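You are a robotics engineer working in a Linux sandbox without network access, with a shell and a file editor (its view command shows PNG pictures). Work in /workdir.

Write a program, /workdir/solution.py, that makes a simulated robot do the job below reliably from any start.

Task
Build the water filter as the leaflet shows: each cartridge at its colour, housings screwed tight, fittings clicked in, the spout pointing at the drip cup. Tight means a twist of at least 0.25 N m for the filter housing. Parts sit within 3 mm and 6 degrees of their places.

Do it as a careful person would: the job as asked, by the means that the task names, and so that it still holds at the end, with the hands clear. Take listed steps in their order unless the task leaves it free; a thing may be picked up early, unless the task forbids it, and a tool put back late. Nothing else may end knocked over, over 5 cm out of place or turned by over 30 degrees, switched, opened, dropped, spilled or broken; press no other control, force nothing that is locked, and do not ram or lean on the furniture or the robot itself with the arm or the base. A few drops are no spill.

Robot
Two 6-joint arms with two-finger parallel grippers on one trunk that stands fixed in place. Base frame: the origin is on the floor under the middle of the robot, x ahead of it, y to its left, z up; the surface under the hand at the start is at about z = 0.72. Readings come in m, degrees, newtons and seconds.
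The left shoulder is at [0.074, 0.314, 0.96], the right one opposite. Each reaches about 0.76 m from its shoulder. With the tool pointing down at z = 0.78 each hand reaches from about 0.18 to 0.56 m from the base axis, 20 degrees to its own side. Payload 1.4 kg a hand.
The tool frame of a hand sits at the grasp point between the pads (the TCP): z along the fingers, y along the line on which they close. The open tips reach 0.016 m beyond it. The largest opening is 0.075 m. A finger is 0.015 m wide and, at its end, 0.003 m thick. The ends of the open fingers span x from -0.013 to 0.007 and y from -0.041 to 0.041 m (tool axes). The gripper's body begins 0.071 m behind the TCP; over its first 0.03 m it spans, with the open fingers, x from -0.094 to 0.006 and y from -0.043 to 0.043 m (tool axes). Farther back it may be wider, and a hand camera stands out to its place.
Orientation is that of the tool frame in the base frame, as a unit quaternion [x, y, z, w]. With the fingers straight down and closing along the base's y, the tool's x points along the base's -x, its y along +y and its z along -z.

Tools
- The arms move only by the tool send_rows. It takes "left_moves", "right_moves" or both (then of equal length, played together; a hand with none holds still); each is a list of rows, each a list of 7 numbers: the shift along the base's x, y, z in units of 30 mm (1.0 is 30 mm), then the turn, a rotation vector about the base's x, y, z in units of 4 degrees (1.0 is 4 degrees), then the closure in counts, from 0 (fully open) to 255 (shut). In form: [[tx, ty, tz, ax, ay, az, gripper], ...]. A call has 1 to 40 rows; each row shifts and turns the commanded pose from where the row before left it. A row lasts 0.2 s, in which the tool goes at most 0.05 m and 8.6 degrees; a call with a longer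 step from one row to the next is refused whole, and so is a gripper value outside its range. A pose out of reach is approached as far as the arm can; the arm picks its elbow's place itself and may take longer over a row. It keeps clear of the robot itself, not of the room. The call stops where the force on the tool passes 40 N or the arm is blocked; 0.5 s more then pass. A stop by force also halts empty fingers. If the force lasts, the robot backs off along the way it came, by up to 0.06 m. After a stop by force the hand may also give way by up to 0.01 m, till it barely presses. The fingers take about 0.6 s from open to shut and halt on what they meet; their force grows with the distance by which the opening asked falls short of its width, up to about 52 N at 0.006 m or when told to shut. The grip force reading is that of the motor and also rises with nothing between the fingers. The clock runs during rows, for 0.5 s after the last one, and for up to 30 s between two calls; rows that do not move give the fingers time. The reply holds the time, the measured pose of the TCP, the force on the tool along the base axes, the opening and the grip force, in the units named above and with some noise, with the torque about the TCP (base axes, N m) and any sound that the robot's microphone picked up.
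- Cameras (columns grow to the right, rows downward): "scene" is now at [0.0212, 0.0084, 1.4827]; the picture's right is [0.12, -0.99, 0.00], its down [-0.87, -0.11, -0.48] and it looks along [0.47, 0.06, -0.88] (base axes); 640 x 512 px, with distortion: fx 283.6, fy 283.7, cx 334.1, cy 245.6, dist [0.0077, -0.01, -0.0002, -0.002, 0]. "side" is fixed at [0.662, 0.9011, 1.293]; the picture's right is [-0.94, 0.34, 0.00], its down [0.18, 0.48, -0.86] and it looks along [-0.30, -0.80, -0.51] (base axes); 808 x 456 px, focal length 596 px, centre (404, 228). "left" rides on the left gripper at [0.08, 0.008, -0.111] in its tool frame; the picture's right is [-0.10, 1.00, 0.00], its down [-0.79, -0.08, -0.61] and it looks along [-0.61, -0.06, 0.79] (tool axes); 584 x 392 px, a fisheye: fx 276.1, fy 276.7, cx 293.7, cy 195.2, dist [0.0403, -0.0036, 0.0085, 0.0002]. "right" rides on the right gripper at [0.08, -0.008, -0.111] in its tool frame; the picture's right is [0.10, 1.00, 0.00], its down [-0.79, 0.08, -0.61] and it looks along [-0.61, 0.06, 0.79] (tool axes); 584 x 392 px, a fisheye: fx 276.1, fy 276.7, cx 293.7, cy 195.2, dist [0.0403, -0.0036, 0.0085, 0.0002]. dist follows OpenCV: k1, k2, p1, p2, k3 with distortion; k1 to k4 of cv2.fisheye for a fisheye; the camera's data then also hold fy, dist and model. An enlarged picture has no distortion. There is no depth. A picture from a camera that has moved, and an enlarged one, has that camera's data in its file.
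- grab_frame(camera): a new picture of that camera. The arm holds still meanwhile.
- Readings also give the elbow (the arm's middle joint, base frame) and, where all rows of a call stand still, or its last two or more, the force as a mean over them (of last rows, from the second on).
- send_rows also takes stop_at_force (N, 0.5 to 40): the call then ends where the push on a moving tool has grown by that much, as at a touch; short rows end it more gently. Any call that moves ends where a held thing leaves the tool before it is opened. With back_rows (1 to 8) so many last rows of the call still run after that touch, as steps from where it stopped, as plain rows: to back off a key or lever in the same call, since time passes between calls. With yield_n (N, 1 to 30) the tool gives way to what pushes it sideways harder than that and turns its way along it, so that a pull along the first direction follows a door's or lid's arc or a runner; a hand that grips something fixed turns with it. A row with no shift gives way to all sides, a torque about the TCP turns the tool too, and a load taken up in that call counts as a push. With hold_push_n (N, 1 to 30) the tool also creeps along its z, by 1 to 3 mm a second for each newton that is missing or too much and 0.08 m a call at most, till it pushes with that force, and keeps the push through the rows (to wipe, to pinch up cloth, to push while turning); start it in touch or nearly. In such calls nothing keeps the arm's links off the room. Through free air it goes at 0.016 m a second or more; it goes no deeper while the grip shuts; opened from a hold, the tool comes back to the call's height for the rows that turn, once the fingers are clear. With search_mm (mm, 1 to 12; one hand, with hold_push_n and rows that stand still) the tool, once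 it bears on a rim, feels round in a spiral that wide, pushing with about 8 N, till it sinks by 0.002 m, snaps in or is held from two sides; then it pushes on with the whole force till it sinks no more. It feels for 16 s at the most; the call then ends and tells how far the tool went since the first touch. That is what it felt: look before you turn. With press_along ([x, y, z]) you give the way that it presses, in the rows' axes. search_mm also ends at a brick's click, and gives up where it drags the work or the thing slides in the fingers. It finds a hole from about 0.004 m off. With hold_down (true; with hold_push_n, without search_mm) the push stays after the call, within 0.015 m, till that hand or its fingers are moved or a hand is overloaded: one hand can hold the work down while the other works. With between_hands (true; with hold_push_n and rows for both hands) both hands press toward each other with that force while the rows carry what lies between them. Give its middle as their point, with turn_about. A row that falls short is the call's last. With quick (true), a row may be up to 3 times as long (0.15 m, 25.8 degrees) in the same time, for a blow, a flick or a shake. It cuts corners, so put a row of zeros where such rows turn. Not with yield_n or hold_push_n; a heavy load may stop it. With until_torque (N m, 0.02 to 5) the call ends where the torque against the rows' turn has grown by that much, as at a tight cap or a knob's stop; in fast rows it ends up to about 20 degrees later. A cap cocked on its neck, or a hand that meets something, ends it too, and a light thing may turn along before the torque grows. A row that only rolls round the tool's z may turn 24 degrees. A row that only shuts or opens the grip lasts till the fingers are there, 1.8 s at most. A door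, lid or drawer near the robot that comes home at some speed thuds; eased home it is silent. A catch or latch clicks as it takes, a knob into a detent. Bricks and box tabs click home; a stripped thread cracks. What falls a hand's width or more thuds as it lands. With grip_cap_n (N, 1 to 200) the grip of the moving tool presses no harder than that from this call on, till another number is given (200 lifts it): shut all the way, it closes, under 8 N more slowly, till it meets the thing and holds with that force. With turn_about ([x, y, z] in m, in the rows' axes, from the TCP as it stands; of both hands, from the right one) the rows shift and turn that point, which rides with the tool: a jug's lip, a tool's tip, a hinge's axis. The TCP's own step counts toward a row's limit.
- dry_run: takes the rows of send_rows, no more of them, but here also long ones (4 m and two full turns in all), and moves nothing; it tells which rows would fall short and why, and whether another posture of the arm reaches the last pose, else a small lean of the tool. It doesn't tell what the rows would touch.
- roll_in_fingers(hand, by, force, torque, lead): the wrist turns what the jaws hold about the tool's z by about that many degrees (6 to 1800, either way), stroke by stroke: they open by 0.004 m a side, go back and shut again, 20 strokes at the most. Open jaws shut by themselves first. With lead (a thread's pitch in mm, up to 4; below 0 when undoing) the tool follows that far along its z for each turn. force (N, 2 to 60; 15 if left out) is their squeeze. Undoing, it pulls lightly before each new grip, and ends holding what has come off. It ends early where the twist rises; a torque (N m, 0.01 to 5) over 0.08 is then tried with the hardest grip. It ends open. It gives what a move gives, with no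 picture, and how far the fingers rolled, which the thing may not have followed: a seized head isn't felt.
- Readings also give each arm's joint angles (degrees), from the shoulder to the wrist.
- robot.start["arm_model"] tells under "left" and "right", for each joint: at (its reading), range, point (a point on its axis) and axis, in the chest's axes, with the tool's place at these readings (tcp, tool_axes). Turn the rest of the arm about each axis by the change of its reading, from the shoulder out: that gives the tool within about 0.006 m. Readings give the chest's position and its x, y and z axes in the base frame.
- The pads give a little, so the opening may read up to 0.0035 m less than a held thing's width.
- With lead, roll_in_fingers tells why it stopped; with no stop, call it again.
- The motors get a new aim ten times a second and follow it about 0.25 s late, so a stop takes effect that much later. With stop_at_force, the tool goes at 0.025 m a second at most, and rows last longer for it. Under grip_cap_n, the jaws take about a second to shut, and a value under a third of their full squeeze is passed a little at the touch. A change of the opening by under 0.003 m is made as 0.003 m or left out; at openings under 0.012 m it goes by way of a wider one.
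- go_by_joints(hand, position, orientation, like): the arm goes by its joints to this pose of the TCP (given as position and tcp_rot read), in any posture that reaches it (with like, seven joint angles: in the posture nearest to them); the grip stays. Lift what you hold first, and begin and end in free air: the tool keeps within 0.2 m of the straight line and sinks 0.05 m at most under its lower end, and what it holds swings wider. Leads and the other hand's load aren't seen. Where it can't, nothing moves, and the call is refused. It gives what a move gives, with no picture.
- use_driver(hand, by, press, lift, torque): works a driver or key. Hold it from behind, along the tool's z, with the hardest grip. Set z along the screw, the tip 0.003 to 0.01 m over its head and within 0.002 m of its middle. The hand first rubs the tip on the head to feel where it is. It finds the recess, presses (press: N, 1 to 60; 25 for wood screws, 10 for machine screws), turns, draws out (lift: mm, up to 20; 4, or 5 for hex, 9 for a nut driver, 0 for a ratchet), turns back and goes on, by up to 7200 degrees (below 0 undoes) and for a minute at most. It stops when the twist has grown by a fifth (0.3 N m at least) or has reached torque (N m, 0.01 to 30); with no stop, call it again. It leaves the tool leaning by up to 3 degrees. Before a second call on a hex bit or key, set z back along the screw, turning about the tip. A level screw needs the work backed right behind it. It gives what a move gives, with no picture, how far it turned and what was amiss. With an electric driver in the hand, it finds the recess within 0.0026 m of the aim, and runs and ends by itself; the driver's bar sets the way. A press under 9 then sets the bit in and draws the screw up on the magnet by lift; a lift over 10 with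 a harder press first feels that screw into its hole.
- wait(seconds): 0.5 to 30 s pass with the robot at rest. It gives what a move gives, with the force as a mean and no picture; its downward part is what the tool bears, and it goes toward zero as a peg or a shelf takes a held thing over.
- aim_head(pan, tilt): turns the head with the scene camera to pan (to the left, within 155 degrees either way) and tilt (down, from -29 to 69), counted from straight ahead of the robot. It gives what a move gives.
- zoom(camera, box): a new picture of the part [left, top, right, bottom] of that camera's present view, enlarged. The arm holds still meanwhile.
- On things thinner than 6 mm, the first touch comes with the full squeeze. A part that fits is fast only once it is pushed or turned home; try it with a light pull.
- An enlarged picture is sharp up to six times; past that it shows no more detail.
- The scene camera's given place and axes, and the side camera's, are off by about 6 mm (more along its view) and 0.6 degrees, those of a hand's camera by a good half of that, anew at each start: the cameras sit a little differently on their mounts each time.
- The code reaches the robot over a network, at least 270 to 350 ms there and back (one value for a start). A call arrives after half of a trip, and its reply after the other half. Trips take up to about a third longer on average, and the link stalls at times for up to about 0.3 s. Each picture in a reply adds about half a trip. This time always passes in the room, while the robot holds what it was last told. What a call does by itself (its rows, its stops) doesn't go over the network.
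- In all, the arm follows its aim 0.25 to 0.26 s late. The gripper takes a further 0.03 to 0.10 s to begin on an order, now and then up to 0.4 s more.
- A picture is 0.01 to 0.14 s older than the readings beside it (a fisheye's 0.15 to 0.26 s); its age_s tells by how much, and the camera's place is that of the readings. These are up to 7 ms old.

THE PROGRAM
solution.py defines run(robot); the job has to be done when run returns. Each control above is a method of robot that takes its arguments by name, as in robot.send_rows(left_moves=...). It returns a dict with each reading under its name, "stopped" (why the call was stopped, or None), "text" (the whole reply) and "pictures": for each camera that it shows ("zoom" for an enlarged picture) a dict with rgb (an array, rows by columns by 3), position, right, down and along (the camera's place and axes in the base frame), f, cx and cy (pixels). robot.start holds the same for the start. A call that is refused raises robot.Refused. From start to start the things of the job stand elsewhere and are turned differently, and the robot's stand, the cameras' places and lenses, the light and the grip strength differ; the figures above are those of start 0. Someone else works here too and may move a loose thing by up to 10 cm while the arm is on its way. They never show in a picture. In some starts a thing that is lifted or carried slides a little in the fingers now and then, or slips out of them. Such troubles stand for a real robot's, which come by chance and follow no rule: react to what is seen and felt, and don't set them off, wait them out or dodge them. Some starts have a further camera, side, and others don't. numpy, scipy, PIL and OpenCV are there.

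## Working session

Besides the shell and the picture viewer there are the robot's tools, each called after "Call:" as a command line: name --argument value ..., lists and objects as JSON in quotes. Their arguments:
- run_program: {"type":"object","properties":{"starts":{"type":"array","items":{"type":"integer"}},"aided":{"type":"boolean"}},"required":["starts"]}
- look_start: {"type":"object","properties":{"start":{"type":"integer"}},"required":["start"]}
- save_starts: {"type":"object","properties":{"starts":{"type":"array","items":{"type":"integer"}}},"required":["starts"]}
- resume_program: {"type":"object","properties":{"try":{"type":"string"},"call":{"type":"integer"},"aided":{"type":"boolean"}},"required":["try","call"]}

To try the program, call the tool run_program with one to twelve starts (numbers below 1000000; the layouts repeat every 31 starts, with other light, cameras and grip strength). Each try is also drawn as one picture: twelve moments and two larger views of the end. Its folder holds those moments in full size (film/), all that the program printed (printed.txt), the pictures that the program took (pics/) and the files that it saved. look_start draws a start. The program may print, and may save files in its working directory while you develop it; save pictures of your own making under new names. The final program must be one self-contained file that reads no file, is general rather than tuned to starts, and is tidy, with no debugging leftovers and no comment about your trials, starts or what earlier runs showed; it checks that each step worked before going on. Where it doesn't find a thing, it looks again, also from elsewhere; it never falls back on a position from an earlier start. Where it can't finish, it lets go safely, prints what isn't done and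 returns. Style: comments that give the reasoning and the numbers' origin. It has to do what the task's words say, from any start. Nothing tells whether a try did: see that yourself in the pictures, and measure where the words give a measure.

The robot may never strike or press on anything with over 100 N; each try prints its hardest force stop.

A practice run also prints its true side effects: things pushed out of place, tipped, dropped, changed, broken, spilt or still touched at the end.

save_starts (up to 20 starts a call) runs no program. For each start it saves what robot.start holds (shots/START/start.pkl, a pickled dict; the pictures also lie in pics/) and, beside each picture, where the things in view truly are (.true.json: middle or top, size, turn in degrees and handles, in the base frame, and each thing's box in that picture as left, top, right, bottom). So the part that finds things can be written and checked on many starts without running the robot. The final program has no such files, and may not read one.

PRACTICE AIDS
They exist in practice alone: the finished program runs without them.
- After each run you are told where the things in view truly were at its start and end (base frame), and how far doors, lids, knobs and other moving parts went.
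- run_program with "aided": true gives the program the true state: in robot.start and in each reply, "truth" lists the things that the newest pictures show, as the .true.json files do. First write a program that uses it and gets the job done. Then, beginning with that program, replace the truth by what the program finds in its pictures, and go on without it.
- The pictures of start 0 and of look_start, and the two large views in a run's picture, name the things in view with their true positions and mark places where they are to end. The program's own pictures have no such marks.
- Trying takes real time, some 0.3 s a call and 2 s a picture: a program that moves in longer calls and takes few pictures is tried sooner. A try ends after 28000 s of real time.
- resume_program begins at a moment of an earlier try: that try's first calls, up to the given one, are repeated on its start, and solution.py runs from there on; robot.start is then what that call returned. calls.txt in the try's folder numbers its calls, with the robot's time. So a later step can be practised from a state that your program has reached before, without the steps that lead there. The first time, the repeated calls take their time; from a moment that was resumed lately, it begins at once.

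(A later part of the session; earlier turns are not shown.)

```bash
cd /workdir && cat src/e_arm.py
```

```text
from d_shapes import *

# ----------------------------------------------------------------------------------------------
# One arm: its calibration, its camera and its motion
# ----------------------------------------------------------------------------------------------
OPEN = 0.075
SPARE = 14 * MM     # the fingers come and go this much wider than the thing
ROW = np.repeat([30 * MM, 4 * DEG], 3)      # the units of a row
# Corners of a finger (tool frame, mm, y from its pad), to blank it out of pictures.
FINGER = np.array([[6, 0, 17], [-8, 0, 17], [6, 4, 17], [-8, 4, 17], [-39, 0, -19], [9, 0, -54], [9, 21, -44],
                   [-60, 0, -40], [-50, 20, -42]])
# How far a joint's aim must lead it before it moves; the shoulder's grows with the weight on it.
DEAD_BAND = np.array([0.22, 0.45, 0.55, 0.55, 0.5, 0.45]) * DEG
DEAD_BAND_PER_NM = np.array([0, 0.05, 0.02, 0, 0, 0]) * DEG
QUIET = np.array([1, -1, 1, -1, -1, 1])     # joints that swing this way together hardly move the tool
STIFFNESS = np.array([80, 80, 80, 20, 10, 10.0])    # N m for a radian of lead
# What the readings miss, with the size to expect: joint offsets, sag per N m, gear play, the place
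# of the arm's foot, and the place of the hand on the wrist.
OFFSET, SAG, PLAY, FOOT, WRIST = (slice(6 * k, 6 * k + 6) for k in range(5))
ERROR_MEAN = np.r_[np.zeros(6), [0, .05, .03, .25, .3, .05], [.2, .05, .03, .04, .09, .05], np.zeros(12)] * DEG
ERROR_SIZE = np.r_[np.array([1, .7, 1, 2, 2, 2, .01, .04, .15, .25, .3, .2] + [.04] * 6) * DEG,
                   [4 * MM] * 3, [.7 * DEG] * 3, [.7 * MM] * 3, [.3 * DEG] * 3]


class Trouble(Exception):
    """A step did not work. The hands are emptied, lost things are looked for, and it is tried again."""


def camera_pose(picture):
    axes = np.array([picture["right"], picture["down"], picture["along"]]).T
    return pose(Rotation.from_matrix(axes).as_matrix(), picture["position"])


def about(point, origin):
    """Matrix that restates a nudge about `origin` as a nudge about `point`."""
    M = np.eye(6)
    M[:3, 3:] = -skew(point - origin)
    return M


class Arm:
    """Poses are true ones in the room unless they are called nominal; q are the motors' angles."""

    def __init__(self, robot, hand):
        self.robot, self.hand = robot, hand
        start = robot.start
        model = start["arm_model"][hand]
        tool = pose(Rotation.from_matrix(np.array(model["tool_axes"]).T).as_matrix(),
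                    np.add(model["tcp"], start["chest position"]))
        self.lens = {k: start["pictures"][hand][k] for k in ("f", "fy", "cx", "cy", "dist")}
        self.frame = np.array(start["pictures"][hand]["rgb"].shape[1::-1])
        self.nominal_mount = inv(tool) @ camera_pose(start["pictures"][hand])
        self.mount = self.nominal_mount         # the camera in the tool frame
        self.error, self.error_cov = ERROR_MEAN.copy(), np.diag(ERROR_SIZE ** 2)
        self.aim = backward(hand, tool)
        self.closure = 0.0
        self.side = np.zeros(6)         # the side of its play that each gear rests on
        self.q = self.aim
        # The lead that holds the arm in place: six steady parts, and the weight in the hand (N).
        self.bias, self.bias_cov = np.zeros(7), np.diag(np.r_[[0.15 * DEG] * 6, 0] ** 2)
        self.heard = ""
        self.held, self.in_hand = None, np.eye(4)       # the thing in the fingers, in the tool frame
        self.width = OPEN - SPARE                       # how wide it is there
        self.read(start)

    # ---- what the readings say

    def read(self, reply):
        """Takes in a reply. The joint readings are coarse, so the tool's pose refines them."""
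        hand, s = self.hand, SIDE[self.hand]
        a = reply[hand + "_joint angles"]
        q = np.array([-s * a[0], a[1], a[3] - 90, a[4], s * (a[5] - 90), -s * a[6]]) * DEG
        T = pose(Rotation.from_quat(reply[hand + "_tcp_rot"]).as_matrix(), reply[hand + "_position"])
        weights = 1 / np.r_[[0.1 * MM] * 3, [0.06 * DEG] * 3, [0.04 * DEG] * 6]
        rows = np.vstack([jacobian(hand, q, T[:3, 3]), np.eye(6)]) * weights[:, None]
        q += np.linalg.lstsq(rows, np.r_[difference(T, forward(hand, q)), np.zeros(6)] * weights)[0]
        self.side = np.clip(self.side - (q - self.q) / (0.25 * DEG), -1, 1)
        self.q, self.angles = q, a
        self.heard += str(reply.get("heard") or "")
        self.force = np.array(reply[hand + "_force"])
        self.torque = np.array(reply[hand + "_ft_torque"])
        self.opening = reply[hand + "_opening"]
        self.squeeze = reply[hand + "_finger_force"]

    def slack(self, q, side):
        """How far each link stands from its motor."""
        e = self.error
        return e[OFFSET] + e[SAG] * weight_torques(self.hand, q) + e[PLAY] * side

    @property
    def foot(self):
        there = pose(None, waist(self.hand))
        return nudged(there, self.error[FOOT]) @ inv(there)

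    @property
    def wrist(self):
        return nudged(np.eye(4), self.error[WRIST])

    def tcp_at(self, q, side=0):
        return self.foot @ forward(self.hand, q + self.slack(q, side)) @ self.wrist

    @property
    def tcp(self):
        return self.tcp_at(self.q, self.side)

    def links_for(self, T):
        return backward(self.hand, inv(self.foot) @ T @ inv(self.wrist))

    @property
    def usual_slack(self):
        return self.slack(np.array([0, 20, 0, 50, 0, 0]) * DEG, 0)

    def joints_for(self, T):
        """Motor angles for a stack of poses, good to a few tenths of a degree."""
        return self.links_for(T) - self.usual_slack

    def exact_joints_for(self, T, side=0):
        links = self.links_for(T)
        return links - self.slack(links - self.error[OFFSET], side)

    def error_jacobian(self, q, side, point):
        """Nudge about a point that each error gives to what the hand sees."""
        links = q + self.slack(q, side)
        J = jacobian(self.hand, links, apply(inv(self.foot), point))
        T = self.foot @ forward(self.hand, links)
        return np.hstack([J, J * weight_torques(self.hand, q), J * side, about(point, waist(self.hand)),
                          about(point, T[:3, 3]) @ np.kron(np.eye(2), T[:3, :3])])

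    def doubt(self, point):
        """Covariance of where this hand's camera sees a thing at a point."""
        J = self.error_jacobian(self.q, self.side, point)
        M = about(point, self.tcp[:3, 3])
        return J @ self.error_cov @ J.T + M @ spread(0.5 * MM, 0.15 * DEG) @ M.T

    # ---- the camera

    def window(self, points):
        """The box of the fisheye picture whose enlargement covers the points."""
        c = apply(inv(self.tcp @ self.mount), points)
        xy = np.clip(c[:, :2] / np.maximum(c[:, 2:], 0.02), -1.7, 1.7)
        low, high = xy.min(0), xy.max(0)
        middle, half = (low + high) / 2, max((high - low).max() / 2, 0.18)
        lens = self.lens
        K = np.array([[lens["f"], 0, lens["cx"]], [0, lens["fy"], lens["cy"]], [0, 0, 1]])
        dist = np.array(lens["dist"], float)
        # The enlargement is the square round the undistorted box, so a flat box sets it. One that
        # is held back by the picture's edge is widened until the square takes everything in.
        for _ in range(12):
            ends = cv2.fisheye.distortPoints(np.array([[middle - [half, 0], middle + [half, 0]]]), K, dist)[0]
            left, right = np.clip(ends[:, 0], [0, 40], [self.frame[0] - 40, self.frame[0]])
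            row = np.clip(ends[:, 1].mean(), 10, self.frame[1] - 10)
            got = cv2.fisheye.undistortPoints(np.array([[[left, row], [right, row]]]), K, dist)[0]
            if got[:, 1].mean() - (got[1, 0] - got[0, 0]) / 2 < low[1] + 0.02:
                break
            half *= 1.1
        return [float(v) for v in (left, row - 10, right, row + 10)]

    def shoot(self, points):
        """An enlarged picture that takes in the points."""
        picture = self.robot.zoom(camera=self.hand, box=self.window(points))["pictures"]["zoom"]
        q = backward(self.hand, camera_pose(picture) @ inv(self.nominal_mount))
        view = View(picture, self.tcp_at(q, self.side) @ self.mount)
        view.q, view.side = q, self.side
        for k in (1, -1):
            corners = (FINGER * [1, k, 1] + Y * k * self.opening / 2 / MM) * MM
            pixels = view.project(apply(view.T @ inv(self.mount), corners))
            cv2.fillConvexPoly(view.free, cv2.convexHull(pixels.astype(np.int32)), 0)
        view.free = cv2.erode(view.free, np.ones((7, 7), np.uint8))
        return view

    def find_fingers(self):
        """Where the camera sits on the hand, from a picture of the open fingers."""
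        view = self.shoot(apply(self.tcp, [[0, -.065, -.03], [0, .065, -.03], [0, 0, .025]]))
        view.free[:] = 1
        tcp = view.T @ inv(self.nominal_mount)
        M = about(tcp[:3, 3], view.eye)
        found = fit(view, finger_shape(self.opening), tcp, M @ spread(3.5 * MM, 0.4 * DEG) @ M.T)
        if found.support > 0.75:
            self.mount = inv(found.T) @ view.T
        return found.support > 0.75

    # ---- motion

    def agree(self):
        """Rows are steps from the pose last commanded, which is not reported, and is unknown at the start
        and after a stop. A move by joints to where the arm stands makes it known."""
        self.aim, T = self.q, forward(self.hand, self.q)
        with suppress(self.robot.Refused):
            self.read(self.robot.go_by_joints(hand=self.hand, position=T[:3, 3].tolist(), like=list(self.angles),
                                              orientation=Rotation.from_matrix(T[:3, :3]).as_quat().tolist()))

    def send(self, aims, **options):
        """Sends the motors through a list of aims. Returns why it stopped early, if it did."""
        if not np.all(np.isfinite(aims)):
            raise Trouble("the pose is out of reach")
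        path = [self.aim]
        for aim in aims:
            step = difference(forward(self.hand, aim), forward(self.hand, path[-1]))
            parts = int(max(norm(step[:3]) / 0.048, norm(step[3:]) / (8.2 * DEG))) + 1
            path += list(np.linspace(path[-1], aim, parts + 1)[1:])
        for first in range(0, len(path) - 1, 40):
            part = np.array(path[first:first + 41])
            T = forward(self.hand, part)
            rows = [[*(difference(b, a) / ROW).tolist(), self.closure] for a, b in zip(T, T[1:])]
            reply = self.robot.send_rows(**{self.hand + "_moves": rows}, **options)
            self.read(reply)
            self.aim = part[-1]
            if self.held and "left the tool" in str(reply["stopped"]):
                self.drop()
            if reply["stopped"] or "out of reach" in reply["text"]:
                self.agree()
                return reply["stopped"] or "the pose is out of reach"
        return None

    def paced(self, corners, speed):
        """Aims along a joint path that starts and ends gently, at most `speed` (m/s) fast."""
        corners = np.array([self.aim] + list(corners))
        fine = np.concatenate([np.linspace(a, b, 12, endpoint=False) for a, b in zip(corners, corners[1:])]
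                              + [corners[-1:]])
        T = forward(self.hand, fine)
        shift = np.linalg.norm(np.diff(T[:, :3, 3], axis=0), axis=1)
        turn = Rotation.from_matrix(T[1:, :3, :3] @ T[:-1, :3, :3].transpose(0, 2, 1)).magnitude()
        # A row lasts 0.2 s and may go 0.05 m and 8.6 degrees.
        rows = np.r_[0, np.cumsum(np.maximum(shift / (0.2 * speed), turn / min(7 * DEG, speed * 0.75)) + 1e-9)]
        steps = np.ones(int(np.ceil(rows[-1])) + (2 if rows[-1] > 2 else 0))
        if len(steps) > 4:
            steps[[0, 1, -2, -1]] = 0.33, 0.67, 0.67, 0.33
        marks = np.cumsum(steps) / steps.sum() * rows[-1]
        return np.stack([np.interp(marks, rows, fine[:, j]) for j in range(6)], 1)

    def dead_band(self, q):
        return DEAD_BAND + DEAD_BAND_PER_NM * np.abs(weight_torques(self.hand, q))

    def lead_for(self, q, wrench, point=None):
        """The lead with which the joints exert a force and a torque at a point (the TCP if none)."""
        point = forward(self.hand, q)[:3, 3] if point is None else point
        return jacobian(self.hand, q, point).T @ wrench / STIFFNESS

    def bias_rows(self, q):
        return np.column_stack([np.eye(6), self.lead_for(q, np.eye(6)[2])])

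    def follow(self, corners, speed=0.18, **options):
        """Goes through joint angles, each aim led by the friction that its joint has to overcome."""
        aims, before = [], self.q
        lead = self.aim - self.q - self.bias_rows(before) @ self.bias
        for q in corners:
            way = q - before
            lead = lead + (np.sign(way) * self.dead_band(q) - lead) * np.clip(np.abs(way) / (0.15 * DEG), 0, 1)
            aims += [p + lead + self.bias_rows(p) @ self.bias for p in ([q] if aims else [before, q])]
            before = q
        return self.send(self.paced(aims, speed), **options)

    def shake(self, path, **options):
        """Goes through poses, one a row, while the aims swing across the dead band and then die away.

        Friction would stop the tool up to 8 mm short; shaken, it lands within 1 mm, and a part that
        is held slips into its hole from about 2 mm off."""
        joints = [self.exact_joints_for(T) for T in path]
        sizes = [2.5] * len(joints) + [2, 1.6, 1.3, 1, 0.5, 0]
        joints += joints[-1:] * 6
        swing = self.dead_band(self.q) * QUIET
        stopped = self.send([q + self.bias_rows(q) @ self.bias + swing * size * (-1) ** (len(sizes) - k)
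                             for k, (q, size) in enumerate(zip(joints, sizes))], **options)
        self.side = np.zeros(6)
        return stopped

    def ease_to(self, T, pace=4 * MM):
        """A shaken move along a straight line, by `pace` a row."""
        start = self.tcp
        d = difference(T, start)
        n = int(np.clip(max(norm(d[:3]) / pace, norm(d[3:]) / (2 * DEG)), 2, 30))
        return self.shake([nudged(start, d * min(k / n, 1)) for k in range(1, n + 3)])

    def land(self, T):
        """Eases to a pose in free air and learns the bias from where that ends (a Kalman step)."""
        stopped = self.ease_to(T)
        H, P = self.bias_rows(self.q), self.bias_cov + np.diag(np.r_[[0.05 * DEG] * 6, 0] ** 2)
        gain = P @ H.T @ inv(H @ P @ H.T + np.eye(6) * (0.12 * DEG) ** 2)
        miss = self.exact_joints_for(T) - self.q
        if not stopped and np.abs(miss).max() < 3 * DEG:
            self.bias, self.bias_cov = self.bias + gain @ miss, P - gain @ H @ P
        return stopped

    def exert(self, wrench, point):
        """Bears on what the hand holds with a force and a torque at a point of the tool frame. The
        joints are shaken, so that friction neither takes it up nor shows in the readings."""
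        aim = self.q + self.bias_rows(self.q) @ self.bias
        aim += self.lead_for(self.q, wrench, apply(forward(self.hand, self.q), point))
        swing = self.dead_band(self.q) * QUIET
        return self.send([aim + size * swing for size in (1.5, -1.5, 1.3, -1.1, 0.9, -0.5, 0, 0, 0)])

    def relax(self):
        return self.send([self.q + self.bias_rows(self.q) @ self.bias] * 2)

    def hold(self, thing):
        """Notes that a thing is in the fingers now, or none."""
        self.held = thing
        self.bias[6], self.bias_cov[6], self.bias_cov[:, 6] = 0, 0, 0
        if thing:
            self.in_hand = inv(self.tcp) @ thing.T
            self.bias[6] = thing.kind.weight
            self.bias_cov[6, 6] = (0.1 + 0.5 * thing.kind.weight) ** 2

    def drop(self):
        """Notes that the held thing has gone from the fingers, somewhere below them."""
        self.held.T, self.held.lost = self.tcp @ self.in_hand, True
        self.hold(None)

    def grip(self, width, **options):
        """Asks for an opening and waits for the fingers."""
        self.closure = float(np.clip(255 * (1 - width / OPEN), 0, 255))
        return self.send([self.aim], **options)


def calibrate(arm, sightings, base, base_free):
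    """Fits the arm's errors so that all its sightings of the base agree. Returns the base's pose,
    which is fitted along (flat on the table) if it is free."""
    flat = -np.eye(6)[:, [0, 1, 5]] * base_free
    for _ in range(4):
        total = np.diag(np.r_[ERROR_SIZE, 0.1, 0.1, 0.5] ** -2.0)
        pull = np.r_[(ERROR_MEAN - arm.error) / ERROR_SIZE ** 2, np.zeros(3)]
        for q, side, seen, cov in sightings:
            tcp = arm.tcp_at(q, side)
            miss = difference(tcp @ arm.mount @ seen, base)
            J = np.hstack([arm.error_jacobian(q, side, base[:3, 3]), flat])
            M = about(base[:3, 3], tcp[:3, 3])
            weight = inv(cov + M @ spread(0.4 * MM, 0.1 * DEG) @ M.T)
            total += J.T @ weight @ J
            pull -= J.T @ weight @ miss
        step = np.linalg.solve(total, pull)
        arm.error = arm.error + step[:-3]
        base = nudged(base, -flat @ step[-3:])
    arm.error_cov = inv(total)[:-3, :-3]
    return base
```

```bash
cd /workdir && cat src/i_hands.py src/h_plan.py
```

```text
from h_plan import *

# ----------------------------------------------------------------------------------------------
# Moving, looking, picking up and putting down
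# ----------------------------------------------------------------------------------------------


def done(stopped):
    if stopped:
        raise Trouble(stopped)


def waiting_posture(arm):
    return arm.joints_for(pose(attitude(0, 25 * DEG), [0.25, 0.3 * SIDE[arm.hand], 1.03]))


def disc_round(point, radius):
    return point + radius * np.array([X, -X, Y, -Y])


class Hands:
    def __init__(self, robot):
        self.arms = {hand: Arm(robot, hand) for hand in SIDE}
        self.world = World()
        self.planner = Planner(self.world, self.arms.values())
        self.draw = np.random.default_rng(3)
        self.base = None
        self.active = None      # the arm that is not in its waiting posture
        self.source = None      # the pose and the holder that the held thing was taken from
        self.clear = 0.0        # the height to which its TCP must rise before it may go elsewhere

    # ---- moving

    def go(self, arm, q, speed=0.2):
        if self.active not in (None, arm):
            self.park(self.active)
        self.active, self.clear = arm, 0.0
        legs = self.world.route(arm, q) if joint_room(q) > 0 else None
        if legs is None:
            raise Trouble("no free way")
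        for leg in legs:
            done(arm.follow([leg], speed))

    def park(self, arm):
        self.go(arm, waiting_posture(arm))
        self.active = None

    def settle(self, arm, T, point, tolerance):
        """Lands at a pose in free air, until a point of the tool frame is where that pose puts it."""
        for _ in range(4):
            done(arm.land(T))
            miss = apply(arm.tcp, point) - apply(T, point)
            note("land", miss / MM)
            if norm(miss * [1, 1, 0.6]) < tolerance:
                break

    def lift(self, arm, rise):
        way = Z if arm.held else upward(arm.tcp)
        while joint_room(arm.joints_for(shifted(arm.tcp, way * rise))) < 0 < rise:
            rise -= 5 * MM
        if rise > 0:
            done(arm.ease_to(shifted(arm.tcp, way * rise), 6 * MM))

    def hover(self, arm, T, rise, opening):
        """Goes to `rise` above a pose that lies among things, and sets the fingers for it."""
        self.go(arm, arm.joints_for(shifted(T, upward(T) * rise)))
        arm.width = opening - SPARE
        arm.grip(opening)
        self.clear = arm.tcp[2, 3]

    def rise_clear(self, arm):
        if self.clear:
            self.lift(arm, self.clear - arm.tcp[2, 3])
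        self.clear = 0.0

    # ---- looking

    def shoot(self, arm, points):
        view = arm.shoot(points)
        if arm.held:
            arm.held.T = view.T @ inv(arm.mount) @ arm.in_hand
        return view

    def frame(self, arm, thing, *more):
        """A picture that takes in a thing and more points."""
        if arm.held:
            arm.held.T = arm.tcp @ arm.in_hand
        return self.shoot(arm, np.vstack([thing.centre + 1.2 * (thing.corners - thing.centre), *more]))

    def viewpoints(self, arm, point, near, far, count):
        """Free postures, high over the table, from which the camera sees a point beside the fingers."""
        n, uniform = 4000, self.draw.uniform
        R = attitude(heading(point - waist(arm.hand)) + uniform(-80, 80, n) * DEG, uniform(-15, 50, n) * DEG,
                     uniform(-70, 70, n) * DEG)
        ray = unit(np.stack([uniform(-0.55, 0.55, n), uniform(-0.85, -0.28, n), np.ones(n)], 1))
        T = poses(R, point - np.einsum("nij,nj->ni", R, apply(arm.mount, ray * uniform(near, far, (n, 1)))))
        q = arm.joints_for(T[T[:, 2, 3] > 0.91])
        q = q[joint_room(q) > 6 * DEG][:3 * count]
        return q[self.world.ease(arm, q, arm.opening).min(1) > 3][:count] if len(q) else q

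    def look_from_elsewhere(self, point, radius, near=0.22, far=0.36):
        """The arm and a picture of the surroundings of a point, from a new side."""
        arms = sorted(self.arms.values(), key=lambda a: norm(point - waist(a.hand)) - 0.15 * (a is self.active))
        for arm in arms:
            for q in self.viewpoints(arm, point, near, far, 3)[:1]:
                self.go(arm, q)
                return arm, self.shoot(arm, disc_round(point, radius))
        raise Trouble("no place to look from")

    def locate(self, view, thing, cov, T=None):
        """Fits a thing in a view, leaving out the edges that other things hide."""
        cover([view], self.world.others(thing))
        T = thing.T if T is None else T
        found = fit(view, thing.shape, T, cov)
        for wider in (1.5, 2.5):
            if found.support < 0.7:
                found = max(found, fit(view, thing.shape, T, cov * wider ** 2), key=lambda f: f.support)
        return found

    def see_holder(self, arm, view, holder):
        """Places the base or the block, and what rides on it, as this hand sees it now. Returns a
        function that gives the covariance of that at any point."""
        place = holder.T[:3, 3]
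        level = pose(spin(2, heading(holder.T[:3, 0])), [*place[:2], TABLE]) @ holder.kind.rests[0]
        found = self.locate(view, holder, arm.doubt(place) + spread([2 * MM, 2 * MM, MM], [0, 0, DEG]), level)
        note(holder.kind.name, found, holder.T)
        if found.support < 0.4 and found.count > 60:
            holder.lost = True
            raise Trouble("the %s is not where it was" % holder.kind.name)
        if found.support > 0.4:
            self.world.move(holder, found.T)
        return lambda point: about(point, place) @ found.cov @ about(point, place).T

    def see_loose(self, arm, view, thing):
        """Places a thing that is not held as this hand sees it now. Returns how much too high it looks."""
        place = thing.T[:3, 3]
        if thing.kind is SPOUT and thing.holder:    # its mirror finish shows its turn, but not its place
            cov = self.see_holder(arm, view, thing.holder)(place) + spread(0.3 * MM, np.array([0.7, 0.7, 4]) * DEG)
        else:
            cov = arm.doubt(place) + about_centre(thing.shape, thing.T, [4, 4, 1], [1.5, 1.5, 4])
        found = self.locate(view, thing, cov)
        note("loose", found, thing.T, colour_match(view, thing.shape, found.T))
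        if found.support < 0.45 or found.support * colour_match(view, thing.shape, found.T) ** 0.5 < 0.38:
            thing.lost = True
            raise Trouble("it is not where it was")
        thing.T = rested(thing.kind, found.T)
        return apply(found.T, thing.shape.centre) - thing.centre

    def see_held(self, arm, view):
        """Measures how the thing sits in the fingers: it may have slid or tipped between the pads."""
        thing, tcp = arm.held, view.T @ inv(arm.mount)
        M = about(thing.T[:3, 3], apply(tcp, TIP)) @ np.kron(np.eye(2), tcp[:3, :3])
        found = self.locate(view, thing, M @ spread(np.array([3, 0.7, 3]) * MM, np.array([1, 4, 1]) * DEG) @ M.T)
        note("held", found, thing.T)
        slid = norm(apply(found.T @ inv(thing.T), apply(tcp, TIP)) - apply(tcp, TIP))
        if found.support < 0.4 and found.count > 15 or slid > 15 * MM:
            raise Trouble("it is not seen in the fingers")
        thing.T, arm.in_hand = found.T, inv(tcp) @ found.T

    # ---- picking up and putting down

    def pick(self, arm, thing, grip, turn, lift):
        relative = turn @ grip.T
        goal, opening = thing.T @ relative, min(grip.width + SPARE, OPEN)
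        rise = rise_for(thing, thing.T, goal)
        self.hover(arm, goal, rise, opening)
        arm.width = grip.width
        offset = self.see_loose(arm, self.frame(arm, thing), thing)
        if not np.isfinite(self.world.stance_costs(arm, (thing.T @ relative)[None], opening, rise, True)[0]):
            raise Trouble("seen from close by, that grip has no room")
        goal = shifted(thing.T @ relative, offset)
        self.settle(arm, shifted(goal, upward(goal) * (rise - 10 * MM)), TIP, 2.5 * MM)
        for tolerance in (1.6, 2.5, 4):
            done(arm.ease_to(goal))
            if norm(apply(arm.tcp, TIP) - apply(goal, TIP)) < tolerance * MM:
                break
        else:
            raise Trouble("something is in the fingers' way")
        arm.grip(0, grip_cap_n=thing.kind.squeeze)
        note("grip", arm.opening / MM, arm.squeeze, difference(arm.tcp, goal))
        # The pads give by up to 3.5 mm, so thin things read as shut; the picture tells of those.
        if not -6 * MM < arm.opening - grip.width < 3 * MM:
            thing.lost = True
            raise Trouble("the fingers did not close on it")
        self.source = thing.T, thing.holder
        thing.T, thing.holder = shifted(thing.T, offset), None
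        arm.hold(thing)
        self.lift(arm, lift)
        self.clear = 0.0
        self.see_held(arm, self.frame(arm, thing))

    def turn_costs(self, arm, T, rise):
        """What it costs to put the held thing at pose T, for each of its turns."""
        thing, before = arm.held, arm.held.T
        arm.held, thing.T = None, T
        tcp = T @ thing.kind.turns @ inv(arm.in_hand)
        costs = self.world.stance_costs(arm, tcp, min(arm.width + SPARE, OPEN), rise, True)
        arm.held, thing.T = thing, before
        return costs

    def bring(self, arm, T, rise):
        """Carries the held thing to `rise` above pose T. Returns the turn about its z that suits best."""
        costs = self.turn_costs(arm, T, rise)
        if not np.isfinite(costs.min()):
            raise Trouble("it can't be put there with this grip")
        turn = arm.held.kind.turns[np.argmin(costs)]
        self.go(arm, arm.joints_for(shifted(T @ turn @ inv(arm.in_hand), Z * rise)), 0.15)
        self.clear = arm.tcp[2, 3]
        return turn

    def let_go(self, arm):
        thing = arm.held
        arm.hold(None)
        thing.T = arm.tcp @ arm.in_hand
        arm.grip(min(arm.width + SPARE, OPEN))
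        self.lift(arm, rise_for(thing, thing.T, arm.tcp))
        self.clear = 0.0

    def put_down(self, arm, T):
        """Leaves the held thing on the table. The aim lies 2 mm deep, so that it surely touches."""
        thing = arm.held
        T = T @ self.bring(arm, T, 35 * MM)
        self.see_held(arm, self.frame(arm, thing))
        self.settle(arm, shifted(T @ inv(arm.in_hand), Z * 15 * MM), arm.in_hand[:3, 3], 4 * MM)
        done(arm.ease_to(shifted(T @ inv(arm.in_hand), Z * -2 * MM)))
        self.let_go(arm)
        thing.T = pose(T[:3, :3], [*thing.T[:2, 3], T[2, 3]])
        self.see_loose(arm, self.frame(arm, thing), thing)

    def put_aside(self, arm):
        """Leaves the held thing wherever there is room near by; failing that, where it came from."""
        thing = arm.held
        thing.T = arm.tcp @ arm.in_hand
        rests = self.planner.spare_rests(thing)
        costs = [self.turn_costs(arm, T, 35 * MM).min() + 3 * norm(T[:3, 3] - thing.T[:3, 3])
                 + 4 * self.planner.whim * self.draw.random() for T in rests]
        if np.isfinite(min(costs, default=np.inf)):
            self.put_down(arm, rests[int(np.argmin(costs))])
        else:
            self.put_down(arm, self.source[0])
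            thing.holder = self.source[1]
from g_find import *

# ----------------------------------------------------------------------------------------------
# Choosing grips. Where no one grip serves both where a thing is and where it is to go, it is put
# down on the table on the way, turned or stood up, and taken anew by either hand.
# ----------------------------------------------------------------------------------------------
EASY = 3.5      # a move that costs less needs no stop on the way
STOP = 1.5      # what a stop costs


def rise_for(thing, T, tcp):
    """How far the hand has to come down from above, for fingertips and thing to be clear at first."""
    top = apply(T, thing.shape.corners)[:, 2].max()
    return np.maximum(top + 25 * MM - tcp[..., 2, 3], 35 * MM)


def spout_stands(block, count):
    return block.T @ poses(spin(2, np.arange(count) * 2 * np.pi / count), Z * BLOCK_TOP * MM)


class Planner:
    def __init__(self, world, arms):
        self.world, self.arms = world, list(arms)
        self.draw = np.random.default_rng(2)
        self.whim = 0.0     # noise on the costs, so that a step that failed is tried another way

    def grip_costs(self, thing, T, rise=0.0, allowed=True):
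        """For each arm and grip of a thing at pose T: what its best turn costs, and which turn that is."""
        kind, before = thing.kind, thing.T
        costs = np.full((len(self.arms), len(kind.grips), len(kind.turns)), np.inf)
        thing.T = T
        for arm, row, mask in zip(self.arms, costs, np.broadcast_to(allowed, costs.shape[:2])):
            grips = [grip for grip, wanted in zip(kind.grips, mask) if wanted]
            if grips:
                tcp = (T @ kind.turns @ np.array([grip.T for grip in grips])[:, None]).reshape(-1, 4, 4)
                opening = np.repeat([min(grip.width + SPARE, OPEN) for grip in grips], len(kind.turns))
                row[mask] = self.world.stance_costs(
                    arm, tcp, opening, np.maximum(rise_for(thing, T, tcp), rise)).reshape(len(grips), -1)
        thing.T = before
        costs += self.whim * self.draw.random(costs.shape)
        return costs.min(2), costs.argmin(2)

    def final_costs(self, thing, goal, rise, allowed=True):
        suits = np.array([grip.cost for grip in thing.kind.grips])
        return self.grip_costs(thing, goal, rise, allowed & np.isfinite(suits))[0] + suits

    def effort(self, thing, goal, rise):
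        """A measure by which to take the easiest of several things first."""
        here = self.grip_costs(thing, thing.T)[0]
        return min((here + self.final_costs(thing, goal, rise, np.isfinite(here))).min(), EASY + STOP + here.min())

    def spare_rests(self, thing, spots=12):
        """Poses in which the thing could be left: on the roomiest parts of the table, or for the spout,
        which can't stand, in its block."""
        if thing.kind is SPOUT:
            return list(spout_stands(self.world.of_kind(BLOCK)[0], 12))
        others = self.world.others(thing) + self.world.room[1:]
        grid = np.stack(np.meshgrid(np.arange(0.26, 0.55, 0.02), np.arange(-0.4, 0.45, 0.02), TABLE + 0.005), -1)
        grid = grid.reshape(-1, 3)
        room = self.world.distances(grid, others) + self.draw.random(len(grid)) * 0.01
        rests = []
        for _ in range(spots):
            spot = grid[np.argmax(room)] * [1, 1, 0] + Z * TABLE
            room[np.linalg.norm(grid - spot, axis=1) < 0.075] = -1
            for rest in thing.kind.rests:
                ways = headings(thing.kind, rest)
                for R in spin(2, ways[::len(ways) // 8 or 1] + self.draw.random()):
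                    T = pose(R, spot - R @ apply(rest, thing.shape.centre) * [1, 1, 0]) @ rest
                    if self.world.distances(apply(T, thing.shape.skin[:, :3]), others).min() > 12 * MM:
                        rests.append(T)
        return rests

    def next_move(self, thing, lift, goal, rise):
        """The first move of the cheapest way to the goal: arm, grip, turn, and where to put the thing."""
        here, turns = self.grip_costs(thing, thing.T, lift)
        there = self.final_costs(thing, goal, rise)
        first, target = here + there, goal
        if first.min() > EASY and np.isfinite(here).any() and np.isfinite(there).any():
            # The grips that serve at either end are enough for one stop; only two stops need them all.
            for allowed in (np.isfinite(here) | np.isfinite(there), True):
                rests = self.spare_rests(thing)
                costs = np.array([here] + [self.grip_costs(thing, T, allowed=allowed)[0] for T in rests] + [there])
                flat = costs.reshape(len(costs), -1)
                moves = np.array([(row + flat).min(1) for row in flat]) + STOP
                total, after = dijkstra(np.where(np.isfinite(moves), moves, 0), indices=len(flat) - 1,
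                                        return_predecessors=True)
                note("stops", thing.kind.name, len(rests), total[0], after[0], after[after[0]] if after[0] >= 0 else -1)
                if np.isfinite(total[0]):
                    first, target = here + costs[after[0]], (rests + [goal])[after[0] - 1]
                    break
        if not np.isfinite(first.min()):
            raise Trouble("no grip serves" + " where it lies" * (not np.isfinite(here).any()))
        a, g = np.unravel_index(np.argmin(first), first.shape)
        note("PLAN", thing.kind.name, first.min(), self.arms[a].hand, g, turns[a, g], target is goal, target[:3, 3])
        return self.arms[a], thing.kind.grips[g], thing.kind.turns[turns[a, g]], target
```

```bash
cd /workdir && cat src/j_survey.py && cat dev/hooks.py dev/build.py 2>/dev/null | head -220
```

```text
from i_hands import *

# ----------------------------------------------------------------------------------------------
# Getting to know the arms and the table, and finding things again
# ----------------------------------------------------------------------------------------------
# Postures whose pictures together cover the table, for the left arm and mirrored for the right one:
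# x, y, z of the TCP, lean and bearing.
SURVEY = ((0.34, 0.10, 1.0, 15, -20), (0.24, 0.10, 0.98, 0, -20), (0.24, 0.30, 0.98, -10, 0),
          (0.35, 0.31, 1.0, 3, 12), (0.43, 0.30, 1.0, 20, 0), (0.44, 0.20, 1.02, 32, 10))
# What the leaflet lists, and what that stands in; tall things first, since they hide the others.
STOCK = [(kind, 1) for kind in CARTRIDGES[::-1]] + [(HOUSING, 3), (BLOCK, 1), (RING, 3), (CUP, 1), (DISC, 3), (GRID, 1),
                                                    (KNOB, 1), (NIPPLE, 1)]


class Surveyor(Hands):
    def sweep(self, arm, postures=SURVEY, scatter=0.0):
        """Wide pictures from postures over the table."""
        s = SIDE[arm.hand]
        for posture in postures:
            x, y, z, lean, bearing = posture + scatter * self.draw.uniform(-1, 1, 5) * [0.05, 0.05, 0.01, 10, 25]
            q = arm.joints_for(pose(attitude(s * bearing * DEG, lean * DEG), [x, s * y, z]))
            if joint_room(q) > 0 and self.world.ease(arm, q[None], arm.opening).min() > 2:
                self.go(arm, q, 0.25)
                for left, right in ((-1.15, 0.05), (-0.05, 1.15)):
                    yield self.shoot(arm, apply(arm.tcp @ arm.mount, [[left, -0.95, 1], [right, 0.25, 1]]))

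    def survey(self, scatter=0.0):
        arms = sorted(self.arms.values(), key=lambda arm: arm is not self.active)
        return [view for arm in arms for view in self.sweep(arm, scatter=scatter)]

    def wake(self):
        """Raises both arms and finds where each camera sits on its hand."""
        for arm in self.arms.values():
            arm.agree()
            done(arm.follow([waiting_posture(arm)]))
        for arm in self.arms.values():
            for _ in range(3):
                if arm.find_fingers():
                    break
                self.look_from_elsewhere(np.array([0.35, 0.25 * SIDE[arm.hand], TABLE]), 0.1, 0.3, 0.4)

    def spot_base(self):
        """The base, by its blue label, as an arm that is not yet calibrated sees it."""
        for scatter in (0, 1, 1):
            for arm in self.arms.values():
                for q in self.viewpoints(arm, np.array([0.45, 0.02, TABLE]), 0.36, 0.46, 2 + scatter):
                    self.go(arm, q, 0.25)
                    view = self.shoot(arm, disc_round(np.array([0.45, 0.02, TABLE]), 0.22))
                    for group in filter(None, guesses(view, BASE)):
                        found = best_of(view, BASE.shape, group, arm.doubt(group[0][:3, 3]))
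                        note("spot", found, found.T)
                        if found.support > 0.7 and found.share > 0.6:
                            return arm, [(view.q, view.side, inv(view.T) @ found.T, found.cov)]
        raise Trouble("the base is not found")

    def sight_base(self, arm, base, sightings):
        """Looks at the base from the eight postures that tell most about the arm's errors (each time
        the one that adds most information). Returns where this arm takes the base to be."""
        middle = base[:3, 3] + Z * 0.03
        postures = list(self.viewpoints(arm, middle, 0.25, 0.45, 150))
        noise = np.repeat([0.6 * MM, 0.15 * DEG], 3)[:, None]
        gains = [J.T @ J for J in (arm.error_jacobian(q, 0, middle) / noise * ERROR_SIZE for q in postures)]
        known, chosen = np.eye(len(ERROR_SIZE)), []
        while len(sightings) < 8 and postures:
            while len(chosen) + len(sightings) < 8 and postures:
                k = int(np.argmax([np.linalg.slogdet(known + gain)[1] for gain in gains]))
                known += gains.pop(k)
                chosen.append(postures.pop(k))
            while chosen:
                self.go(arm, chosen.pop(int(np.argmin([norm(q - arm.q) for q in chosen]))), 0.25)
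                view = self.shoot(arm, apply(base, BASE.shape.corners * 1.2))
                found = self.locate(view, Thing(BASE, base), 2 * arm.doubt(base[:3, 3]))
                note("cal", found, base)
                if found.support > 0.6 and found.share > 0.4:
                    sightings.append((view.q, view.side, inv(view.T) @ found.T, found.cov))
                    base = calibrate(arm, sightings, base, True)
        return base

    def learn_arms(self):
        """Calibrates both arms on the base, which is taken to stand midway between their verdicts."""
        first, sightings = self.spot_base()
        seen = first.tcp @ first.mount @ sightings[0][2]
        base = calibrate(first, sightings, pose(spin(2, heading(seen[:3, 0])), [*seen[:2, 3], TABLE]) @ BASE.rests[0], True)
        records, verdicts = {arm: sightings if arm is first else [] for arm in self.arms.values()}, []
        for arm in sorted(records, key=lambda arm: arm is not first):
            base = self.sight_base(arm, base, records[arm])
            verdicts.append(base)
        base = nudged(verdicts[0], difference(verdicts[1], verdicts[0]) / 2)
        for arm, sightings in records.items():
            calibrate(arm, sightings, base, False)
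        note("base at", base[:3, 3] / MM, heading(base[:3, 0]) / DEG, difference(*verdicts) / MM)
        self.base = Thing(BASE, base)
        self.world.things.append(self.base)

    def find_furniture(self, views):
        """The table's corner gives the walls and the neighbouring work place, which is kept clear of."""
        world = self.world
        corners = [pose(None, [x, y, TABLE]) for x in np.arange(0.15, 0.24, 0.01) for y in np.arange(-0.58, -0.4, 0.01)]
        table = find_among(views, TABLE_TOP, world.things, corners, 0.05)
        if table is None:
            return False
        x, y, _ = table.T[:3, 3]
        boards = [pose(spin(2, turn * DEG), [x + dx, y + dy, TABLE]) @ LEAFLET.rests[0] for turn in (-5, -2, 1, 4)
                  for dx in np.arange(0.36, 0.425, 0.01) for dy in np.arange(0.45, 0.56, 0.015)]
        leaflet = find_among(views, LEAFLET, world.things, boards, 0.1)
        if leaflet is None:
            return False
        world.screens = [leaflet, Thing(LEAFLET, pose(None, [x + 0.385, y + 1.155, TABLE]) @ LEAFLET.rests[0]),
                         obstacle((0.15, 0.945, 0), (0.32, 2, 0.05), table.T)]
        world.room[2:] = [obstacle((-1, -1, 0), (2, y, 2)), obstacle((x + 0.58, -1, 0), (2, 2, 2)),
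                          obstacle((0.05, 1.1, 0), (0.4, 2, 0.2), table.T)]
        return True

    def find_spout(self, views, known):
        for block in self.world.of_kind(BLOCK):
            spout = find_among(views, SPOUT, known, spout_stands(block, 72))
            if spout:
                turn = heading((inv(block.T) @ spout.T)[:3, 0])
                return [Thing(SPOUT, block.T @ pose(spin(2, turn), Z * BLOCK_TOP * MM), block)]
        return []

    def take_stock(self):
        """Finds the furniture and all things, with more pictures from other places while any is missing."""
        world, views = self.world, []
        for scatter in (0, 1, 1):
            views += self.survey(scatter)
            for kind, count in STOCK:
                for _ in range(count):      # things that touch show as one patch, until one of them is known
                    lacking = count - len(world.of_kind(kind))
                    if lacking:
                        world.things += find(views, kind, world.others(None), lacking, (RACK_TOP, 0)[kind is not RING:])
            if not world.of_kind(SPOUT):
                world.things += self.find_spout(views, world.others(None))
            furnished = world.screens or self.find_furniture(views)
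            missing = [kind.name for kind, count in STOCK + [(SPOUT, 1)] if len(world.of_kind(kind)) < count]
            if furnished and not missing:
                break
        else:
            raise Trouble("not found: " + ", ".join(missing or ["the table's corner and the leaflet"]))
        rack = find_among(views, RACK, world.others(None), [
            pose(R, [*ring.T[:2, 3], TABLE]) for ring in world.of_kind(RING) for R in spin(2, headings(RACK, np.eye(4)))])
        world.things += [rack] if rack else []

    def find_again(self, thing):
        """Looks round the place where a thing was last seen, and then over the whole table."""
        views, spot = [], np.r_[thing.centre[:2], TABLE + 0.02]
        for stage in range(5):
            if stage < 3:
                views += [self.look_from_elsewhere(spot, 0.17)[1] for _ in range(2 - min(stage, 1))]
            else:
                views += self.survey(stage - 3)
            known = [t for t in self.world.others(thing) if t.holder is not thing and not t.lost]
            if thing.kind is SPOUT:
                found = self.find_spout(views, known)
            else:
                found = find(views, thing.kind, known) or find(views, thing.kind, known, 1, (6, 20, 36, 50), True)
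            if found:
                self.world.move(thing, min(found[0].T @ thing.kind.turns, key=lambda T: norm(difference(T, thing.T)[3:])))
                thing.holder, thing.lost = found[0].holder, False
                return
        raise Trouble("the %s is not found" % thing.kind.name)
import pickle, time, os, sys, glob, traceback
np.set_printoptions(precision=2, suppress=True, linewidth=200)
cv2.setNumThreads(1)
U6=np.repeat([MM,DEG],3)
def dump(name,obj): pickle.dump(obj,open(name+'.pkl','wb'))
def pack(view): return dict(pic=dict(rgb=view.rgb,f=view.f,cx=view.centre[0]+.5,cy=view.centre[1]+.5),T=view.T)
class Spy:
    calls=0;t=0;log=[];pics=0;Refused=KeyError
    def __init__(s,robot): s._r=robot;s.start=robot.start;Spy.Refused=robot.Refused
    def __getattr__(s,n):
        f=getattr(s._r,n)
        def g(**k):
            if time.time()-T0>LIMIT*60: note('TIME LIMIT');print('TIME LIMIT');raise SystemExit
            r=f(**k);Spy.calls+=1;Spy.t=r.get('time_s',Spy.t)
            if n=='send_rows' and (r['stopped'] or 'out of reach' in r['text'] or 'sound' in r or 'heard' in r['text']):
                note('REPLY',r['stopped'],{a:b for a,b in r.items() if not a.startswith(('left_','right_','chest','head','time','text','pictures','stopped','truth'))})
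            return r
        return g
def note(*w):
    w=list(w)
    if len(w)>2 and isinstance(w[1],Fit):
        f=w[1];w[1:3]=['sup %.2f n %d sh %.2f'%(f.support,f.count,f.share),difference(f.T,w[2])/U6]
    w=[round(float(x),2) if isinstance(x,(float,np.floating)) else x for x in w]
    if w[0]=='grip': w[-1]=w[-1]/U6
    print('#%d %.0fs'%(Spy.calls,Spy.t),*w,file=open('notes.txt','a'))
_read=Arm.read
def _r(self,reply):
    _read(self,reply);self.reply=reply
Arm.read=_r
_send=Arm.send
def _s(self,aims,**k):
    a0,q0=self.aim,self.q;r=_send(self,aims,**k);pickle.dump(dict(call=Spy.calls,hand=self.hand,aim0=a0,q0=q0,aims=np.array(aims),aim=self.aim,q=self.q,force=self.force,torque=self.torque,opening=self.opening,squeeze=self.squeeze,held=self.held and self.held.kind.name,who=sys._getframe(1).f_code.co_name,stop=r),open('moves.pkl','ab'));return r
Arm.send=_s
_vi=View.__init__
def _v(self,p,T): _vi(self,p,T);self.key=(p.get('position'),p.get('along'),p['f'])
View.__init__=_v
_locate=Hands.locate
def _l(self,view,thing,cov,T=None):
    f=_locate(self,view,thing,cov,T)
    if not hasattr(view,'marked'): view.marked=view.rgb[...,::-1].copy();view.marked[view.free==0]//=2;view.call=Spy.calls
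    pickle.dump(dict(call=view.call,kind=thing.kind.name,viewT=view.T,f=view.f,key=view.key,free=np.packbits(view.free[::2,::2]),T0=thing.T if T is None else T,cov=cov,T=f.T,sup=f.support,who=sys._getframe(1).f_code.co_name,covers=[(t.kind.name,t.T) for t in self.world.things if t is not thing]),open('fits.pkl','ab'))
    o=Outline(view,thing.shape,f.T,most=1000)
    if o.count:
        gap,clear=o.match(2*o.grain)
        for u,g,c in zip(o.pixels,gap,clear): cv2.circle(view.marked,tuple((u*16).astype(int).tolist()),16,(0,255,0) if abs(g)<1.2*o.grain and c>.25 else (255,0,255),-1,cv2.LINE_AA,4)
    os.makedirs('fits',exist_ok=True);cv2.imwrite('fits/%04d.jpg'%view.call,view.marked)
    return f
Hands.locate=_l
class _P(pickle.Pickler):
    def persistent_id(s,o):
        if isinstance(o,Spy): return 'robot'
        if o is Spy.Refused: return 'refused'
        if isinstance(o,Kind) and o.name in KINDS_BY_NAME: return 'K'+o.name
        if isinstance(o,Shape):
            for k in KINDS_BY_NAME.values():
                if k.shape is o: return 'S'+k.name
        if isinstance(o,type) and o.__name__ in globals() and globals()[o.__name__] is o and o.__module__==Arm.__module__: return 'C'+o.__name__
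KINDS_BY_NAME={k.name:k for k in [v for v in list(globals().values()) if isinstance(v,Kind)]+CARTRIDGES}
def checkpoint(job,tag):
    for a in job.arms.values(): a.reply=None;a.heard=''
    os.makedirs('ck',exist_ok=True)
    with open('ck/%04d.pkl'%Spy.calls,'wb') as f: _P(f).dump((Spy.calls,job))
    note('CHECKPOINT',tag,'cpu %.0f'%time.process_time())
def restore(robot,path):
    class U(pickle.Unpickler):
        def persistent_load(s,p): return robot if p=='robot' else (robot.Refused if robot else KeyError) if p=='refused' else globals()[p[1:]] if p[0]=='C' else KINDS_BY_NAME[p[1:]] if p[0]=='K' else KINDS_BY_NAME[p[1:]].shape
    Spy.calls,job=U(open(glob.glob('/workdir/runs/'+path)[0],'rb')).load()
    return job

at=lambda x,y,z,yaw=0: pose(spin(2,yaw*DEG),np.array([x,y,z])*MM)
T0=time.time();LIMIT=75;RESUME=None;UNTIL=None;SAVE_VIEWS=False
_persist=Job.persist
def _p(self,step,*a):
    tag=step.__name__
    if tag=='advance': x=next(x for x in self.seats if not x.done);tag='%s %s %d'%('screw' if x.placed else 'install',x.kind.name,x.T[0,3]/MM)
    if tag in self.__dict__.setdefault('_done',set()): return
    checkpoint(self,tag)
    if UNTIL and UNTIL in tag: raise SystemExit
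    r=_persist(self,step,*a)
    if ' ' not in tag: self._done.add(tag)
    return r
Job.persist=_p
_survey=Surveyor.survey
def _sv(self,*a,**k):
    V=_survey(self,*a,**k)
    if SAVE_VIEWS: dump('survey_%04d'%Spy.calls,[dict(pack(v),free=np.packbits(v.free)) for v in V])
    return V
Surveyor.survey=_sv
_run=run
def run(robot):
    global Job
    robot=Spy(robot);J=Job
    if RESUME:
        job=restore(robot,RESUME);Job=lambda r:job
    try: _run(robot)
    except SystemExit: pass
    except Exception:
        note(traceback.format_exc());print(traceback.format_exc()[-400:])
    Job=J
    note('END cpu %.0f'%time.process_time());print('calls',Spy.calls,'troubles',open('notes.txt').read().count('TROUBLE'))
"""build.py [experiment.py|-] : concatenates src/*.py into solution.py; with an argument adds dev hooks, else strips notes"""
import sys,glob,re,ast
parts=[]
for f in sorted(glob.glob('/workdir/src/*.py')):
    t=re.sub(r'^from [a-z]_\w+ import \*\n','',open(f).read(),flags=re.M).strip('\n')
    parts.append(t)
text='\n\n\n'.join(parts)+'\n'
if len(sys.argv)>1:
    text+='\n\n'+open('/workdir/dev/hooks.py').read()
    if sys.argv[1]!='-': text+='\n\n'+open(sys.argv[1]).read()
else:
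    drop=set()
    for n in ast.walk(ast.parse(text)):
        if isinstance(n,ast.Expr) and isinstance(n.value,ast.Call) and getattr(n.value.func,'id','')=='note':
            drop|=set(range(n.lineno-1,n.end_lineno))
    text='\n'.join(l for i,l in enumerate(text.split('\n')) if i not in drop)
compile(text,'solution.py','exec')
open('/workdir/solution.py','w').write(text)
```

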